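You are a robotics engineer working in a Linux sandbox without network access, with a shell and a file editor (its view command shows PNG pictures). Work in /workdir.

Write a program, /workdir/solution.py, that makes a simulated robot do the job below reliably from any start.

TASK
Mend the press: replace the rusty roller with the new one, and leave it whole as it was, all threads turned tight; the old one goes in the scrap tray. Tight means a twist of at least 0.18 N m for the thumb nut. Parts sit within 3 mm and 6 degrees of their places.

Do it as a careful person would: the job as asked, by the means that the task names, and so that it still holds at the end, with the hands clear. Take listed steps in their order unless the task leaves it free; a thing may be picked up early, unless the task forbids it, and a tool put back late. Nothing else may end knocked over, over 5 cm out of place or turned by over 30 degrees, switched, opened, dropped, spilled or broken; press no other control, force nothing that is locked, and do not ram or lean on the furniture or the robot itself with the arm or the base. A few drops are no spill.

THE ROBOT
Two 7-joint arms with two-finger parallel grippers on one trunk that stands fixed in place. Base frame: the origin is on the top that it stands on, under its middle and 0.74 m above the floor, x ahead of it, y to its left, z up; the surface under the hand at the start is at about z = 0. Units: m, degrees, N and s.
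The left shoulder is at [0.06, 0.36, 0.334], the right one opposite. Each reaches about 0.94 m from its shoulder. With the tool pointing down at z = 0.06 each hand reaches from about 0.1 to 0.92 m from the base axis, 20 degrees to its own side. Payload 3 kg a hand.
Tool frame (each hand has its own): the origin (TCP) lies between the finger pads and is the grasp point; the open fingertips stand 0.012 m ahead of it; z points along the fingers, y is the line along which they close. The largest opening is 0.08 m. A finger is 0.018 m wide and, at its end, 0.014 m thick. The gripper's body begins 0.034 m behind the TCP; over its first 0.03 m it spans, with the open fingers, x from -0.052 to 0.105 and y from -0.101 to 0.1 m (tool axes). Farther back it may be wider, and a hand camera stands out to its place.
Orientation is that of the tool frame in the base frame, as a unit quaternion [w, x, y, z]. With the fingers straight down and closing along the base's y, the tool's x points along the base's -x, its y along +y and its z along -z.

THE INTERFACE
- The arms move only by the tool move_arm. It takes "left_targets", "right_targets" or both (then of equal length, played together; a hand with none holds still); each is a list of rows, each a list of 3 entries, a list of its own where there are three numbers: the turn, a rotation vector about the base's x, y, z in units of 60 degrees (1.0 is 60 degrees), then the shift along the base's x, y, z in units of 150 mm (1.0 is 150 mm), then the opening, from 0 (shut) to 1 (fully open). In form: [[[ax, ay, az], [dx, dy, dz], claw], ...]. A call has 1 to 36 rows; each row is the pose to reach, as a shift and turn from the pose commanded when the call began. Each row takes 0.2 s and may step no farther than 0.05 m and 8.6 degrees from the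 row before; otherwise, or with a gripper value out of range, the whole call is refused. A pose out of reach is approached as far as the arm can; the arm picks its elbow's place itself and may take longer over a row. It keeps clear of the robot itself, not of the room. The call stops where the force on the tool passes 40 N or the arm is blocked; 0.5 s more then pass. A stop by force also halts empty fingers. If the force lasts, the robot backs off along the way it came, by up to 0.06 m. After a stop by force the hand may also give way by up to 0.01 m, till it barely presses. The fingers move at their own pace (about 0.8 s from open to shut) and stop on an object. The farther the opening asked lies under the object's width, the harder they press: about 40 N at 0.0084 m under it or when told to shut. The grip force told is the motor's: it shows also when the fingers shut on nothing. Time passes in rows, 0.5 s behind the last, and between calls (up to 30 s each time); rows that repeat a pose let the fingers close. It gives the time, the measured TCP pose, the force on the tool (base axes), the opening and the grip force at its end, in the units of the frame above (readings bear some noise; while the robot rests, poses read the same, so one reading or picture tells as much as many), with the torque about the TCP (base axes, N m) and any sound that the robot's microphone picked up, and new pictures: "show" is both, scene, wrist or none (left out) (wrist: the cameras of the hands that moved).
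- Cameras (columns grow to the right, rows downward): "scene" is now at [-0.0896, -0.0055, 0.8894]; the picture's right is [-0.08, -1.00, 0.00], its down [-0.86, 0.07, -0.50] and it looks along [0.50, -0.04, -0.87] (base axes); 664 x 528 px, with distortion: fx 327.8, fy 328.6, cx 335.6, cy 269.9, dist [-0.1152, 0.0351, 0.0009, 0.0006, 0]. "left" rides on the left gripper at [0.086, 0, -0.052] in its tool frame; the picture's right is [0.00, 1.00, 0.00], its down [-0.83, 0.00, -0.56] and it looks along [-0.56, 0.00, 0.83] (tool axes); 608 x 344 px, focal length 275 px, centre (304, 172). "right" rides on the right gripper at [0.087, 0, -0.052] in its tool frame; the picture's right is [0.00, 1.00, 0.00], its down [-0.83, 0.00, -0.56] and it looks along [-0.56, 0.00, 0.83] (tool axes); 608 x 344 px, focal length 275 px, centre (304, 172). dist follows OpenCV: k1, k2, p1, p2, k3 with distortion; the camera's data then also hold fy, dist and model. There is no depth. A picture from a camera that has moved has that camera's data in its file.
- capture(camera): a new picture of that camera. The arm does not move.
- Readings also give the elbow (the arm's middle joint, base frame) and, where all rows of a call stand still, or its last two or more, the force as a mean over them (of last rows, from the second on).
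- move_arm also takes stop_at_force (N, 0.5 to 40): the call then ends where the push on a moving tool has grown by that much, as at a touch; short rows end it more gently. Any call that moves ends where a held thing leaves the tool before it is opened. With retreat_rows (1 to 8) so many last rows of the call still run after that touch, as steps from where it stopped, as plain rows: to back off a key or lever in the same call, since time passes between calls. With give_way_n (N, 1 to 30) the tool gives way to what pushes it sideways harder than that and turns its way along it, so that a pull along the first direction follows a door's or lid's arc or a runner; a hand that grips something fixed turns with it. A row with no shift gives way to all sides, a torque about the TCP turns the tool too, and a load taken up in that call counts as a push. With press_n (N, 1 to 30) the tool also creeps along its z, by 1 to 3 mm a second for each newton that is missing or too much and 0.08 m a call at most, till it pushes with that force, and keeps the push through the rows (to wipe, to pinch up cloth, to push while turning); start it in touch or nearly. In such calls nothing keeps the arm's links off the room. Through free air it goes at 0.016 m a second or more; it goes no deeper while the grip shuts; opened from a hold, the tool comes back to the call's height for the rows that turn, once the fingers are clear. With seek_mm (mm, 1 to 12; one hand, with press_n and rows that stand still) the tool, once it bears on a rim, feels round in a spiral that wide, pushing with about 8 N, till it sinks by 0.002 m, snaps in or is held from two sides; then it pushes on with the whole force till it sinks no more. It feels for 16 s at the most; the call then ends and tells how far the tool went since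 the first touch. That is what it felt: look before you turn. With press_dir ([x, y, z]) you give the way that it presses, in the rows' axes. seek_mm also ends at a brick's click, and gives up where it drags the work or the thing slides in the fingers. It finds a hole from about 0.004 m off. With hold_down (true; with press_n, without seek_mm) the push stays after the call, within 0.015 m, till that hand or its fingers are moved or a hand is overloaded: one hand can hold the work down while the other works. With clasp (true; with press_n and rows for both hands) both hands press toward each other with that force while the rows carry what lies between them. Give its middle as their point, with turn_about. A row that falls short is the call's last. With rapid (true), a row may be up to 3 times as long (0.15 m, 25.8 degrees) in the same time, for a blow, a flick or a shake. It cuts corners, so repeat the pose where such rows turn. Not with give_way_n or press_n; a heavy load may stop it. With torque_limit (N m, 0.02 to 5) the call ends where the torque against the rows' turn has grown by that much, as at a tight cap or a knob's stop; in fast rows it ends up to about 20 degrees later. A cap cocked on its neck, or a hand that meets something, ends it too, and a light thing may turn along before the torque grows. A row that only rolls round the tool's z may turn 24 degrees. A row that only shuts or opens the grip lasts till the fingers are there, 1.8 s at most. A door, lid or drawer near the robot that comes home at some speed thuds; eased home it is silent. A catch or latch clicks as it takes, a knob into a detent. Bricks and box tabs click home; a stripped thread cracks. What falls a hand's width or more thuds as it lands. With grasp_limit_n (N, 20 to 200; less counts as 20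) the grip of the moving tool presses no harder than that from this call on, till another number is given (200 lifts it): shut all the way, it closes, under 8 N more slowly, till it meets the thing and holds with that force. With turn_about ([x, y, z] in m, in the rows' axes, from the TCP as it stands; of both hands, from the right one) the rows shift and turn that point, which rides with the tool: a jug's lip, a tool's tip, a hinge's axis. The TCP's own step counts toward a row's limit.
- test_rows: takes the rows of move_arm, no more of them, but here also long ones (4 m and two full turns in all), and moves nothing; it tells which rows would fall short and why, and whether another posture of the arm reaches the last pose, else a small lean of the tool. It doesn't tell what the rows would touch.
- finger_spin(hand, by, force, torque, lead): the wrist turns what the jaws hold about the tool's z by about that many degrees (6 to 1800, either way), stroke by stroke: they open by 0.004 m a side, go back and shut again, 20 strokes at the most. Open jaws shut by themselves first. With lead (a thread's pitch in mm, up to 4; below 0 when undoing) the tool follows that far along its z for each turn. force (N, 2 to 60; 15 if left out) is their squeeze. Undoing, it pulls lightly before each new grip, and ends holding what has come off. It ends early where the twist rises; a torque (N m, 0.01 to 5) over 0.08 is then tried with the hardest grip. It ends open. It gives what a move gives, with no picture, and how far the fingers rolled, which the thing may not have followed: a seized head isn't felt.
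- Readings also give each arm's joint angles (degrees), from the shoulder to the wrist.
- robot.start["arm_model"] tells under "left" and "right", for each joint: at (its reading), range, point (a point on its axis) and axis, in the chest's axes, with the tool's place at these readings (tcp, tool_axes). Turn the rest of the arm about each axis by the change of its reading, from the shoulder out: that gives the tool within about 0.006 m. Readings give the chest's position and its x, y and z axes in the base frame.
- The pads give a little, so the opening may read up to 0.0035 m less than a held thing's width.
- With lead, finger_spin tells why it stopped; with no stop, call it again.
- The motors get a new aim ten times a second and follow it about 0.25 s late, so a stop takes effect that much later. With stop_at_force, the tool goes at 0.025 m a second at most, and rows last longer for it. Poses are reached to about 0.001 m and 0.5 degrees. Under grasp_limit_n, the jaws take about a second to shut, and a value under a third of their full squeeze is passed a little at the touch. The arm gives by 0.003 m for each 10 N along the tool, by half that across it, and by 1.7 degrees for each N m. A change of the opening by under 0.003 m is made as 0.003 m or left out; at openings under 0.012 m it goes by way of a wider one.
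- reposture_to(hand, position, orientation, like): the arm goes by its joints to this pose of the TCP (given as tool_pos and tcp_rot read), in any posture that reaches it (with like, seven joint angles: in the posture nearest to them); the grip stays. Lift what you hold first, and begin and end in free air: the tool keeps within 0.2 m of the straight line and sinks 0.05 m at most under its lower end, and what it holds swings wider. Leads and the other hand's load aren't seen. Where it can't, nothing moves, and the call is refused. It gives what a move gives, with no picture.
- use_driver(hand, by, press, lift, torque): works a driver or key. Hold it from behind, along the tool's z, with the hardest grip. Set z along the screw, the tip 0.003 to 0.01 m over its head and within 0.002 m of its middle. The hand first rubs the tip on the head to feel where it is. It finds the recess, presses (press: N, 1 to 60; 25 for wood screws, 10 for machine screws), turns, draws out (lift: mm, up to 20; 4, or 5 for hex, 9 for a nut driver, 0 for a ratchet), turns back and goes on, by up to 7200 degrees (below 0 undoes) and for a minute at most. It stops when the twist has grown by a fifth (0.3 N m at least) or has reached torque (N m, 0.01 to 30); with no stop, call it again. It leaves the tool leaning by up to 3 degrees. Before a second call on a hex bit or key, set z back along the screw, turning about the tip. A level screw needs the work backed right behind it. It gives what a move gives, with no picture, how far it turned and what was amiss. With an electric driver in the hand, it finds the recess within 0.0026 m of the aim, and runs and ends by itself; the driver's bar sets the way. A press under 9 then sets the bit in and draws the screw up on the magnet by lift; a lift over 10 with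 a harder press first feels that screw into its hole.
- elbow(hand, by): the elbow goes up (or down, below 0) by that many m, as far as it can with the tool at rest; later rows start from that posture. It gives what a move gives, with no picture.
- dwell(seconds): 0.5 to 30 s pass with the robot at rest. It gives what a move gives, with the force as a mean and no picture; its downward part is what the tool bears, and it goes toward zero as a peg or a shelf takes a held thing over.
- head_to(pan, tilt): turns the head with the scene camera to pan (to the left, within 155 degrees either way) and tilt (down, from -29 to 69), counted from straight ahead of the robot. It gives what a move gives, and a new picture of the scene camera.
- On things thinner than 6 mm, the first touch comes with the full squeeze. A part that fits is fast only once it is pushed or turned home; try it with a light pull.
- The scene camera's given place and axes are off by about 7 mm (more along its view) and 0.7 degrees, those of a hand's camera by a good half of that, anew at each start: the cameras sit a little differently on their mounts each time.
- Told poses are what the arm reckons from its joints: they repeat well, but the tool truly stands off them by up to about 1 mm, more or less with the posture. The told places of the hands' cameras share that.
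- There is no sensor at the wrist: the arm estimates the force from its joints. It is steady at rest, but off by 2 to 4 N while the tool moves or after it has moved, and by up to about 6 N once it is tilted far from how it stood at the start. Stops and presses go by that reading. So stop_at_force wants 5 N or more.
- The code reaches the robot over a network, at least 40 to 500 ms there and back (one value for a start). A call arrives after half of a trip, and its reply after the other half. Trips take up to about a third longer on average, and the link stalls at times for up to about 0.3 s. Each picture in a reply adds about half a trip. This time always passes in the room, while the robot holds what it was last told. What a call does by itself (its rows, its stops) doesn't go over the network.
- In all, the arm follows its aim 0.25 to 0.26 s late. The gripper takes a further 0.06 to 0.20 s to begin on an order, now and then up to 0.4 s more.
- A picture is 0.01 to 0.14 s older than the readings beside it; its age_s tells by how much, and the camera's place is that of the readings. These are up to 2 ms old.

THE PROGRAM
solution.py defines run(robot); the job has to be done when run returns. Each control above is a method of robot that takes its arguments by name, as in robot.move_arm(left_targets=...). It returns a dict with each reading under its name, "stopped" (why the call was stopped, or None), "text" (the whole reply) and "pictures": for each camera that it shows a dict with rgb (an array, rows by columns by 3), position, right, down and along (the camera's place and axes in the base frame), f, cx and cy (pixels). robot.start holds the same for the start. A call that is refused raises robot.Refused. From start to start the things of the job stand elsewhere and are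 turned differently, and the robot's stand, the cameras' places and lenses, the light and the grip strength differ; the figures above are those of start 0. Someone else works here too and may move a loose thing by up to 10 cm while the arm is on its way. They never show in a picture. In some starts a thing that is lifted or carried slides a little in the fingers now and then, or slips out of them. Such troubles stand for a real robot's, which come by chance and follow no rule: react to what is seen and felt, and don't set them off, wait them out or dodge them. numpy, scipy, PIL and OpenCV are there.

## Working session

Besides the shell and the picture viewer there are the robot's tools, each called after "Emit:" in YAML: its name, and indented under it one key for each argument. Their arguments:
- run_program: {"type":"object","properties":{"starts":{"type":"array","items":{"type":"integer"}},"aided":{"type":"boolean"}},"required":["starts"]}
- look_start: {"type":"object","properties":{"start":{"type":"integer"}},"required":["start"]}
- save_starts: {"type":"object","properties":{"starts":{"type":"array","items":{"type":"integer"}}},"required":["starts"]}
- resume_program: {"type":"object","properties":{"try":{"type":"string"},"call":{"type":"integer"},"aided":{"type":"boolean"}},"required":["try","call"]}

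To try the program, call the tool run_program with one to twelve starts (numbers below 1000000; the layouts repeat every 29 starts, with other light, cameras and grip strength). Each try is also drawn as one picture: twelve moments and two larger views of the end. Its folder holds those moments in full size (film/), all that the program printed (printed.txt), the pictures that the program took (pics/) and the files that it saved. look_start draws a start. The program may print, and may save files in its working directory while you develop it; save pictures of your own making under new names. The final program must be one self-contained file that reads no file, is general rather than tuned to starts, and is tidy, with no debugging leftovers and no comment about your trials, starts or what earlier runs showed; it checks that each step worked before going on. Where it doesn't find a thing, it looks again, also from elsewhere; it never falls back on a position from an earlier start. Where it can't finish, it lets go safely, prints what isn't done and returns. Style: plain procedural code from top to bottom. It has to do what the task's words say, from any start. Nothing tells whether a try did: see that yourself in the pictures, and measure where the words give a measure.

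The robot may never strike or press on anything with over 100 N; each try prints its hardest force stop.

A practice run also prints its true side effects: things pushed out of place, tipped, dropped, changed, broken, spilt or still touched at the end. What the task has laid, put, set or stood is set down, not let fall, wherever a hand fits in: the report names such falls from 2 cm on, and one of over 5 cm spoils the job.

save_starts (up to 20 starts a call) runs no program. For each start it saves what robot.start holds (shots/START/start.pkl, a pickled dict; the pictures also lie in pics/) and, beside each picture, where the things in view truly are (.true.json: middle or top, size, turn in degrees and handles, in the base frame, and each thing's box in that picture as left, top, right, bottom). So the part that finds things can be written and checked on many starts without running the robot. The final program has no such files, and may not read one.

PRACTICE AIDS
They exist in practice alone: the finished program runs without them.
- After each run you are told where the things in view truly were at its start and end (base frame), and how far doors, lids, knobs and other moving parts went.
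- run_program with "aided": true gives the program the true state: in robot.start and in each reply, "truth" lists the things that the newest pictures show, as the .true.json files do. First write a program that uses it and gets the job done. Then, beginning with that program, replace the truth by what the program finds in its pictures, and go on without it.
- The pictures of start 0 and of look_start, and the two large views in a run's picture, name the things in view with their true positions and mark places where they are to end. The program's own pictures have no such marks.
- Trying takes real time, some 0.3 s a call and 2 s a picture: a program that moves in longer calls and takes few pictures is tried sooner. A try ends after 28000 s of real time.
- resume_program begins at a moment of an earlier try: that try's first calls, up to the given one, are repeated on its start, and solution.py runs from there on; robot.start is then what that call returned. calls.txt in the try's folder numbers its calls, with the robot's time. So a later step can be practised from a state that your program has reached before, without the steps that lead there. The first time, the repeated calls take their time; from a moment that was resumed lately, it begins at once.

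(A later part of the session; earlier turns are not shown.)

```bash
cd /workdir/runs; awk '/===== 9 /{p=1} /===== 10 /{p=0} p' 019_start29/log.txt | grep -v "hold.*0.[0-9][0-9]$" | cut -c1-170 | head -40;  grep -h "spin" 019_start3[0-3]/log.txt | cut -c1-210 | head -32; grep -c reposture 019*/log.txt; grep -h SOUND 019*/log.txt | cut -c14- | sort | uniq -c
```

```text
  768.3 #268  ===== 9 put_on right bearing block real 1637
  768.3 #269  grip [-0.0 0.0 23.0|180.0 0.0 180.0] 0.021 tool [360.3 180.2 32.9|-179.9 -0.0 179.4]
  774.4 #273  there right bearing block True [359.8 180.4 9.9|0.3 0.0 0.6] err(-0.2 -0.7 0.9) yaw-90 tilt0/1 0.93 0.92 0.32 0.92
  780.8 #276  jaws 0.0202 [359.6 180.0 32.8|-179.5 -0.1 179.4] [-0.3, 0.4, 2.1] [52.1, 15.7, -12.5, 160.6, 32.9, 5.4, 7.6]
  789.1 #282  there press True [353.7 -1.7 9.8|0.3 0.0 0.0] err(-1.3 -1.7 0.8) yaw-90 tilt0/0 0.73 0.73 0.12 0.26
  794.9 #285  sink 21.0 [354.8 -61.7 130.8|0.5 0.0 -0.3] [-0.2, -2.0, 1.4]
  798.6 #289  sink 21.2 [354.2 -61.8 131.0|0.1 0.0 0.3] [0.0, 1.0, 2.1]
  802.2 #293  sink 21.2 [353.3 -61.7 131.0|0.5 0.0 0.3] [1.3, -0.2, 2.3]
  805.9 #297  sink 21.2 [354.2 -63.6 131.0|0.1 0.0 -0.2] [-0.3, 0.1, 2.2]
  809.5 #301  sink 21.1 [354.1 -61.4 130.9|0.1 0.0 -0.2] [0.2, -1.1, 2.2]
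  813.2 #305  sink 21.2 [352.8 -61.4 131.0|0.1 0.0 -0.2] [1.1, 0.2, 2.1]
  816.9 #309  sink 20.4 [355.2 -60.6 130.2|0.5 0.0 0.3] [1.5, -0.3, 2.8]
  820.6 #313  sink 21.3 [353.1 -62.8 131.1|0.1 0.0 0.4] [0.4, 1.0, 1.6]
  824.3 #317  sink 21.1 [353.5 -60.6 130.9|0.1 0.0 -0.3] [-0.7, -1.1, 1.5]
  828.3 #321  sink 17.4 [355.7 -62.8 127.2|0.1 0.0 -0.3] [-2.1, 0.3, 1.8]
  832.0 #325  sink 21.2 [353.0 -59.5 131.0|0.1 0.0 0.3] [0.4, 0.6, 2.0]
  835.7 #329  sink 21.2 [354.0 -63.1 131.0|0.1 0.0 0.3] [0.5, 0.9, 2.2]
  839.4 #333  sink 21.2 [351.9 -62.3 131.0|1.0 -0.3 -0.3] [0.0, -0.5, 1.8]
  843.3 #337  sink 17.9 [355.7 -61.3 127.7|0.4 -0.3 -0.3] [-1.4, -1.7, 0.9]
  845.8 #340  there press True [354.1 -1.4 9.8|0.2 0.0 0.0] err(-0.9 -1.4 0.8) yaw-90 tilt0/0 0.72 0.72 0.15 0.23
  851.6 #343  sink 21.5 [354.6 -61.6 131.3|0.1 -0.1 0.3] [3.3, 0.0, 0.2]
  855.1 #347  sink 21.6 [354.2 -61.1 131.4|0.1 -0.1 0.2] [0.7, -1.9, 3.0]
  858.5 #351  sink 21.6 [353.1 -61.3 131.4|0.1 -0.1 -0.4] [-1.9, 0.7, 0.8]
  862.0 #355  sink 21.8 [354.0 -62.9 131.6|0.1 -0.1 -0.4] [0.5, 0.2, 2.6]
  865.4 #359  sink 21.8 [354.1 -60.5 131.6|0.1 -0.1 0.2] [0.6, -1.2, 1.2]
  870.4 #362  sink -0.8 [355.9 -61.6 109.0|-0.4 -0.1 0.2] [0.0, -0.4, 2.7]
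  871.8 #363  jaws 0.0291 [353.7 -60.9 133.1|179.7 1.1 179.8] [0.2, -0.4, 2.3] [74.9, 13.9, -19.0, 135.2, 6.7, 31.4, 50.5]
  874.8 #366  seated right bearing block [0.2 0.2 0.0|-0.5 0.4 0.7] err(-0.5 -1.3 0.8) yaw-90 tilt0/1 0.85
  874.8 #366  there press True [354.0 -1.3 9.8|0.2 0.0 0.0] err(-1.0 -1.3 0.8) yaw-90 tilt0/0 0.72 0.72 0.26 0.05
  138.6 #79   spin -720 None [0.2852, -0.1096, 0.1579] [72.3, -18.1, -28.6, 166.9, -17.5, 30.2, -138.0] ['fingers rolled: -720.0']
  200.5 #82   spin -720 None [0.2849, -0.1099, 0.1599] [76.1, -19.0, -32.7, 166.3, -19.9, 31.9, -148.7] ['fingers rolled: -720.0']
  262.2 #85   spin -720 it has come off its thread and is still held [0.2841, -0.11, 0.1663] [77.2, -21.4, -34.7, 166.9, -21.7, 32.4, -149.5] ['fingers rolled: -720.0']
  349.4 #108  spin -720 None [0.3251, 0.0106, 0.1572] [36.3, 2.4, 17.9, 145.7, -1.0, 32.2, -148.8] ['fingers rolled: -720.0']
  410.5 #111  spin -720 None [0.3246, 0.0102, 0.1582] [27.2, 2.1, 27.0, 146.2, -1.3, 31.6, -150.1] ['fingers rolled: -720.0']
  471.6 #114  spin -720 it has come off its thread and is still held [0.3239, 0.0103, 0.1652] [24.2, 1.1, 30.3, 145.9, -2.2, 33.0, -149.2] ['fingers rolled: -720.0']
  924.2 #367  spin 720 None [0.3247, 0.0107, 0.1599] [42.7, 1.9, 11.5, 145.8, 1.3, 32.4, 61.0] ['fingers rolled: 720.0']
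  975.0 #372  spin 720 None [0.3252, 0.0107, 0.1574] [33.3, 2.3, 21.0, 146.0, -2.3, 31.6, 60.9] ['fingers rolled: 720.0']
 1026.1 #377  spin 720 None [0.3245, 0.0108, 0.1549] [30.6, 2.9, 23.7, 145.7, -2.7, 32.1, 60.6] ['fingers rolled: 720.0']
 1078.1 #382  spin 720 the twist at the wrist rose to the torque asked for [0.3242, 0.0108, 0.1561] [23.7, 2.6, 30.5, 146.2, -2.8, 31.3, -126.7] ['fingers rolled: 42.0']
 1155.6 #433  spin 720 None [0.2851, -0.1094, 0.1597] [13.5, -20.1, 39.6, 165.6, 27.0, 33.7, 53.1] ['fingers rolled: 720.0']
 1207.3 #438  spin 720 None [0.2845, -0.109, 0.159] [19.9, -18.9, 33.2, 166.5, 19.2, 31.4, 49.2] ['fingers rolled: 720.0']
 1258.9 #443  spin 720 None [0.2845, -0.1091, 0.1558] [22.8, -17.8, 29.8, 167.0, 17.7, 29.7, 47.3] ['fingers rolled: 720.0']
 1310.8 #448  spin 720 the twist at the wrist rose to the torque asked for [0.2847, -0.1091, 0.1561] [48.6, -16.0, -0.5, 167.4, -0.4, 28.5, -105.3] ['fingers rolled: 2.0']
  134.8 #79   spin -720 None [0.335, -0.1102, 0.1579] [47.4, -10.6, -5.6, 161.4, -1.2, 28.8, -149.4] ['fingers rolled: -720.0']
  195.2 #82   spin -720 None [0.335, -0.11, 0.1601] [43.9, -10.9, -1.7, 161.4, -1.2, 29.0, -150.0] ['fingers rolled: -720.0']
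  255.9 #85   spin -720 None [0.335, -0.11, 0.1611] [43.2, -10.8, -0.9, 160.7, -1.0, 30.8, -150.0] ['fingers rolled: -720.0']
  316.8 #88   spin -720 it has come off its thread and is still held [0.3349, -0.1104, 0.1662] [49.6, -12.3, -8.1, 161.4, -2.6, 30.1, -189.3] ['fingers rolled: -220.0']
  418.1 #146  spin -720 None [0.375, 0.0099, 0.1581] [15.7, 7.6, 33.3, 139.9, -8.1, 34.2, -146.4] ['fingers rolled: -720.0']
  479.2 #149  spin -720 None [0.3751, 0.01, 0.1598] [12.1, 7.7, 36.8, 139.8, -7.9, 34.5, -150.2] ['fingers rolled: -720.0']
  539.7 #152  spin -720 it has come off its thread and is still held [0.3745, 0.0099, 0.167] [11.3, 6.3, 37.8, 140.2, -5.6, 34.6, -151.8] ['fingers rolled: -720.0']
  938.7 #362  spin 720 None [0.375, 0.0097, 0.1609] [42.8, 6.0, 6.4, 139.9, 1.4, 34.4, 61.6] ['fingers rolled: 720.0']
  990.1 #367  spin 720 None [0.3748, 0.0099, 0.1585] [33.9, 6.3, 15.5, 140.5, -4.0, 32.9, 60.8] ['fingers rolled: 720.0']
 1041.5 #372  spin 720 None [0.375, 0.0099, 0.1549] [31.1, 6.9, 18.1, 140.4, -4.4, 32.7, 58.2] ['fingers rolled: 720.0']
 1093.3 #377  spin 720 the twist at the wrist rose to the torque asked for [0.375, 0.0097, 0.1569] [22.9, 7.2, 26.2, 140.1, -5.8, 33.6, -29.0] ['fingers rolled: 316.0']
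 1224.1 #449  spin 720 None [0.3355, -0.1099, 0.1598] [23.3, -11.4, 20.4, 161.0, 10.2, 29.9, 50.8] ['fingers rolled: 720.0']
 1274.6 #454  spin 720 None [0.3351, -0.1098, 0.1582] [18.8, -11.5, 25.7, 161.2, 9.8, 29.2, 53.5] ['fingers rolled: 720.0']
 1326.0 #459  spin 720 None [0.3349, -0.1096, 0.1553] [18.3, -10.7, 26.1, 160.8, 8.9, 29.5, 54.6] ['fingers rolled: 720.0']
 1377.7 #464  spin 720 the twist at the wrist rose to the torque asked for [0.3352, -0.1099, 0.1559] [37.0, -10.0, 5.7, 161.2, 2.4, 28.9, -95.8] ['fingers rolled: 12.0']
  143.9 #80   spin -720 None [0.3355, -0.0093, 0.1568] [31.1, 0.9, 20.7, 147.8, -0.8, 31.3, -150.2] ['fingers rolled: -720.0']
  204.4 #83   spin -720 None [0.3356, -0.0093, 0.1586] [26.5, 0.8, 25.3, 147.4, -1.8, 32.3, -149.4] ['fingers rolled: -720.0']
  265.8 #86   spin -720 it has come off its thread and is still held [0.3354, -0.0098, 0.166] [25.8, -0.5, 25.9, 147.5, 2.4, 33.1, -153.0] ['fingers rolled: -720.0']
019_start24/log.txt:2
019_start26/log.txt:3
019_start28/log.txt:3
019_start29/log.txt:3
019_start30/log.txt:3
019_start31/log.txt:4
019_start32/log.txt:2
019_start33/log.txt:4
019_start34/log.txt:3
019_start35/log.txt:2
019_start36/log.txt:4
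019_start37/log.txt:3
      1  SOUND ['heard: thud']
      1  SOUND ['heard: thud, thud']
```

```bash
cd /workdir/runs; grep -a -B7 -A9 "find left thumb" 019_start26/log.txt | cut -c1-210; echo; awk '/put_on top plate/{p=1} /put_on left thumb/{p=0} p' 019_start36/log.txt | cut -c1-200; echo;  awk '/put_on right thumb/{p=1} /put_on cover/{p=0} p' 019_start37/log.txt | cut -c1-200 | head -14; echo; grep -B4 -A9 "find right" 019_start31/log.txt | cut -c1-200; echo; grep -B4 -A8 "find rus" 019_start24/log.txt | head -18 | cut -c1-200
```

```text
  820.1 #307  seated top plate [0.1 0.1 0.3|0.1 0.1 0.2] err(-1.0 0.2 0.8) yaw-90 tilt0/0 0.94
  820.1 #307  there press True [353.8 50.3 10.0|0.5 0.0 0.0] err(-1.2 0.3 1.0) yaw-90 tilt0/0 0.82 0.82 0.14 0.12
  820.1 #307  ===== 11 put_on left thumb nut real 1680
  820.1 #308  grip [0.0 -0.0 16.0|-75.0 0.0 180.0] 0.027 tool [256.1 -101.4 26.0|-89.9 0.0 180.0]
  826.1 #312  there left thumb nut True [255.8 -100.9 10.0|-13.7 0.0 0.0] err(-1.2 0.1 1.0) yaw135 tilt0/0 0.97 0.95 0.96 0.96
  832.1 #315  jaws 0.0 [256.1 -100.9 25.8|-88.8 0.0 179.8] [-1.5, -2.6, -1.6] [54.8, 15.0, 1.1, 165.8, 11.8, -0.6, -47.1]
  833.9 #316  jaws 0.0418 [256.1 -100.9 25.8|-88.8 0.0 179.8] [-1.5, -2.7, -1.6] [54.8, 15.0, 1.1, 165.8, 11.8, -0.6, -47.1]
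  837.0 #318  find left thumb nut
  843.2 #322    search left thumb nut 1 1.00 [303.8 -141.7 8.5|-55.2 -0.8 -3.0] err(-1.0 -0.4 -0.5) yaw135 tilt0/3
  870.0 #337    search left thumb nut 3 0.97 [304.1 -140.5 9.7|-38.1 0.7 0.5] err(-0.9 0.4 0.7) yaw135 tilt0/1
  870.0 #337  -> [304.1 -140.5 9.7|-14.1 0.6 0.8] err(-0.9 0.4 0.7) yaw135 tilt0/1
  880.1 #341  there press True [353.3 50.5 10.0|0.3 0.0 0.0] err(-1.7 0.5 1.0) yaw-90 tilt0/0 0.84 0.84 0.84 0.15
  880.1 #342  grip [-0.0 -0.0 16.0|-105.0 0.0 -180.0] 0.027 tool [304.2 -140.8 25.7|-119.1 0.6 179.2]
  885.8 #345  there left thumb nut True [303.9 -140.6 9.7|-13.7 0.6 0.8] err(-1.0 0.2 0.7) yaw135 tilt0/1 0.94 0.94 0.92 0.95
  892.1 #348  jaws 0.0255 [304.2 -140.8 27.9|-118.7 0.6 179.3] [-2.5, -0.6, -2.3] [47.6, 15.1, 2.1, 164.1, 33.1, 0.5, -44.8]
  893.7 #350  hold [-1.9 0.9 19.0|-104.8 0.4 -178.7] err(0.2 2.2 -0.1) yaw136 tilt0/2 0.89
  902.3 #354  hold [-1.8 -0.2 17.9|-104.8 -0.2 178.4] err(-2.2 0.4 0.8) yaw-109 tilt2/3 0.80

  947.7 #297  ===== 10 put_on top plate real 1759
  947.7 #298  grip [0.0 0.0 21.5|-90.0 0.0 180.0] 0.014 tool [455.9 -211.4 31.3|-90.1 -0.0 180.0]
  958.6 #302  there top plate True [455.9 -211.3 9.8|-0.1 0.0 -0.0] err(-0.1 0.7 0.8) yaw-90 tilt0/0 0.96 0.96 0.66 0.54
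  966.3 #305  jaws 0.0139 [456.1 -211.4 31.1|-90.3 -0.1 179.9] [-1.9, 0.4, 2.6] [24.9, 20.3, -3.1, 149.7, 5.8, 10.1, -73.3]
  968.6 #307  hold [0.2 0.2 31.7|-89.8 0.1 180.0] err(-0.7 0.2 0.9) yaw-90 tilt0/0 0.95
  968.6 #308  parking [456.0 -212.0 9.8|-0.3 -0.1 0.0]
  971.5 #310  hold [0.3 0.1 31.6|-89.8 0.2 -179.9] err(-0.2 0.7 1.0) yaw-90 tilt0/0 0.95
  978.7 #313  jaws 0.0235 [456.7 -211.7 41.4|-89.8 -0.0 -179.8] [-0.9, -0.4, 1.3] [26.6, 18.4, -4.6, 150.0, 6.9, 11.6, -74.7]
  982.6 #316  there top plate True [456.8 -211.7 9.8|-0.0 -0.1 0.0] err(-0.3 1.3 0.8) yaw-90 tilt0/0 0.97 0.97 0.67 0.97
  988.8 #320  there press True [354.8 -49.5 9.8|-0.3 0.0 0.0] err(-0.2 0.5 0.8) yaw-90 tilt0/0 0.74 0.74 0.08 0.07
  988.8 #321  grip [0.0 0.0 21.5|-90.0 0.0 180.0] 0.014 tool [456.7 -211.7 31.3|-90.0 0.0 -179.9]
  996.0 #324  there top plate True [456.6 -211.9 9.8|-0.0 -0.1 0.0] err(-0.4 1.1 0.8) yaw-90 tilt0/0 0.97 0.97 0.53 0.96
 1003.9 #327  jaws 0.0139 [456.7 -211.6 31.9|-90.2 0.1 -179.9] [0.5, -0.7, -0.4] [26.1, 20.3, -4.0, 149.5, 8.0, 10.3, -75.3]
 1006.3 #329  hold [0.4 0.4 22.0|-89.9 0.4 180.0] err(-1.0 1.0 0.7) yaw-90 tilt0/1 0.92
 1013.8 #333  hold [0.5 0.2 27.3|-89.8 0.6 -179.8] err(-0.4 0.3 1.2) yaw-90 tilt0/0 0.90
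 1019.2 #335  sink -0.4 [354.8 -49.7 132.0|-0.3 0.2 0.0] [-2.0, -0.6, -0.4]
 1021.0 #336  jaws 0.0228 [355.4 -49.0 159.3|-90.2 -0.2 179.2] [-2.1, -0.3, 1.2] [38.7, -1.7, 7.8, 150.4, 1.4, 31.9, -44.6]
 1024.9 #339  seated top plate [0.4 0.4 -0.3|-0.1 -0.1 0.4] err(0.1 0.8 0.0) yaw-90 tilt0/0 0.89
 1024.9 #339  there press True [355.0 -49.1 9.8|-0.2 0.0 0.0] err(0.0 0.9 0.8) yaw-90 tilt0/0 0.81 0.56 0.82 0.20

 1162.6 #371  ===== 12 put_on right thumb nut real 2369
 1162.6 #372  test: left hand would fall short: row 6, 7, 8, 9 (row 6: the arm would meet the robot's body; short by 0.007 m and 64.0 degrees; another posture of the arm reaches the last pose)
 1162.6 #373  test: left hand would fall short: row 6, 7, 8, 9 (row 6: the arm would meet the robot's body; short by 0.006 m and 51.0 degrees; another posture of the arm reaches the last pose)
 1162.6 #374  test: left hand would fall short: row 6, 7, 8, 9 (row 6: the arm would meet the robot's body; short by 0.004 m and 39.0 degrees; another posture of the arm reaches the last pose)
 1162.6 #375  grip [-1.6 -2.8 16.2|60.0 -27.0 180.0] 0.027 tool [390.3 -104.1 25.5|59.6 -27.2 179.6]
 1175.1 #379  there right thumb nut True [392.5 -101.2 9.3|-3.1 -0.4 0.0] err(-0.5 -1.2 0.3) yaw164 tilt0/0 0.98 0.99 0.98 0.98
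 1182.2 #382  jaws 0.0254 [390.7 -103.6 25.6|57.2 -27.3 179.8] [-0.1, -0.4, 1.2] [40.9, 41.8, 20.5, 107.9, -47.7, 56.5, -29.0]
 1184.0 #384  hold [-4.3 -0.0 15.6|63.2 -14.0 154.7] err(-0.6 -0.4 1.0) yaw164 tilt0/2 0.81
 1184.0 #385  parking [440.0 -60.4 9.6|30.0 1.4 -2.3]
 1192.2 #389  hold [-4.1 -0.0 16.2|63.0 -13.5 155.5] err(-0.2 0.3 0.3) yaw-163 tilt1/2 0.76
 1198.6 #392  jaws 0.0344 [440.4 -63.9 25.6|90.1 -25.2 -179.9] [1.3, -0.1, 0.3] [36.1, 43.5, 17.5, 102.6, -31.8, 60.7, -16.7]
 1202.0 #395  there right thumb nut True [440.2 -61.5 9.6|30.0 1.4 -2.3] err(0.2 -0.1 0.6) yaw-163 tilt0/3 0.83 0.84 0.89 0.87
 1207.8 #399  there press True [354.0 49.4 9.2|0.0 0.0 0.0] err(0.0 -0.6 0.2) yaw-90 tilt0/0 0.82 0.82 0.82 0.08
 1207.8 #400  grip [0.0 -0.0 16.0|-75.0 0.0 180.0] 0.027 tool [440.2 -60.7 25.5|-44.9 -1.8 178.0]

  329.3 #91   hold [-0.7 -0.4 14.8|-89.8 -0.2 178.5] err(-0.3 -0.7 0.8) yaw128 tilt1/2 0.82
  329.3 #92   parking [392.0 -204.0 10.0|-0.4 0.2 -0.0]
  330.7 #94   !! move_arm stopped in row 27 (right hand): the held thing left the tool; the commanded pose is now the measured one [] [21.3, -16.8, 4.0, 161.5, 4.7, 34.9, -70.1]
  330.7 #94   SOUND ['heard: thud']
  336.5 #94   find right thumb nut
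  341.4 #98     search right thumb nut 1 0.98 [387.3 -197.5 10.6|-129.6 0.2 -7.3] err(-0.9 0.8 1.6) yaw-10 tilt0/7
  364.9 #113    search right thumb nut 3 0.93 [389.1 -198.9 9.3|133.7 -0.7 -2.5] err(-0.1 -0.2 0.3) yaw-10 tilt0/3
  364.9 #113  -> [389.1 -198.9 9.3|0.6 -1.4 2.3] err(-0.1 -0.2 0.3) yaw-10 tilt0/3
  372.6 #117  there press True [354.5 -50.0 10.0|-0.1 0.0 0.0] err(-0.5 0.0 1.0) yaw-90 tilt0/0 0.77 0.77 0.77 0.13
  372.6 #118  grip [0.0 -0.0 16.0|-75.0 0.0 180.0] 0.027 tool [388.7 -199.5 25.3|-74.3 1.8 -178.1]
  377.8 #121  there right thumb nut True [389.0 -199.0 9.3|1.3 -1.4 2.3] err(-0.2 -0.3 0.3) yaw-10 tilt0/3 0.95 0.95 0.93 0.95
  383.7 #124  jaws 0.026 [388.7 -199.9 25.0|-73.9 1.7 -178.0] [-2.8, 0.5, 0.4] [21.7, 17.8, 4.4, 160.4, 4.0, -0.4, -84.3]
  385.3 #126  hold [-0.0 0.6 15.2|-75.0 0.7 178.0] err(-0.3 0.3 1.1) yaw-10 tilt0/2 0.87
  385.3 #127  parking [248.0 60.0 10.0|74.9 -0.1 0.0]

  662.8 #201  grip [-0.0 -0.0 3.0|-90.0 0.0 180.0] 0.032 tool [304.5 -0.9 105.7|-90.2 0.0 -180.0]
  669.5 #205  there press True [304.3 -0.6 9.7|-0.0 0.0 0.0] err(-0.7 -0.6 0.7) yaw-90 tilt0/0 0.68 0.68 0.68 0.03
  676.4 #208  jaws 0.0311 [304.5 -0.4 106.2|-89.9 0.1 179.9] [-0.4, -1.0, 2.7] [63.8, 7.7, -7.5, 149.8, 3.0, 22.6, -36.5]
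  676.4 #209  !! move_arm stopped in row 8 (right hand): the held thing left the tool; the commanded pose is now the measured one [] [63.6, 2.5, -7.7, 150.1, 1.0, 27.5, -35.1]
  678.5 #209  find rusty roller
  684.8 #213    search rusty roller 1 0.74 [302.6 -0.3 97.0|178.3 -0.5 -4.7] err(-1.4 0.7 -5.0) yaw-90 tilt56/5
  705.0 #224    search rusty roller 3 0.81 [304.6 -1.5 102.4|179.9 -4.4 0.2] err(0.6 -0.5 0.4) yaw-90 tilt56/4
  705.0 #224  -> [304.6 -1.5 102.4|-0.1 0.4 -0.2] err(0.6 -0.5 0.4) yaw-90 tilt56/0
  715.4 #228  there press True [305.6 -0.4 9.7|-0.2 0.0 0.0] err(0.6 -0.4 0.7) yaw-90 tilt0/0 0.65 0.66 0.65 0.15
  715.4 #229  grip [-0.0 -0.0 3.0|-90.0 0.0 180.0] 0.032 tool [304.6 -1.5 105.4|-90.1 -0.2 179.6]
  720.2 #232  there rusty roller True [304.7 -1.7 102.4|-0.1 0.4 -0.2] err(0.7 -0.7 0.4) yaw-90 tilt56/0 0.86 0.87 0.60 0.63
  726.5 #235  jaws 0.0311 [305.1 -1.4 105.8|-90.3 -0.0 179.5] [0.3, -2.8, 3.6] [54.1, 7.7, 1.5, 149.8, 0.5, 22.8, -34.6]
  729.4 #237  hold [0.1 -0.2 2.8|-89.9 -0.2 179.7] err(0.3 -0.7 1.3) yaw-90 tilt56/1 0.78
```

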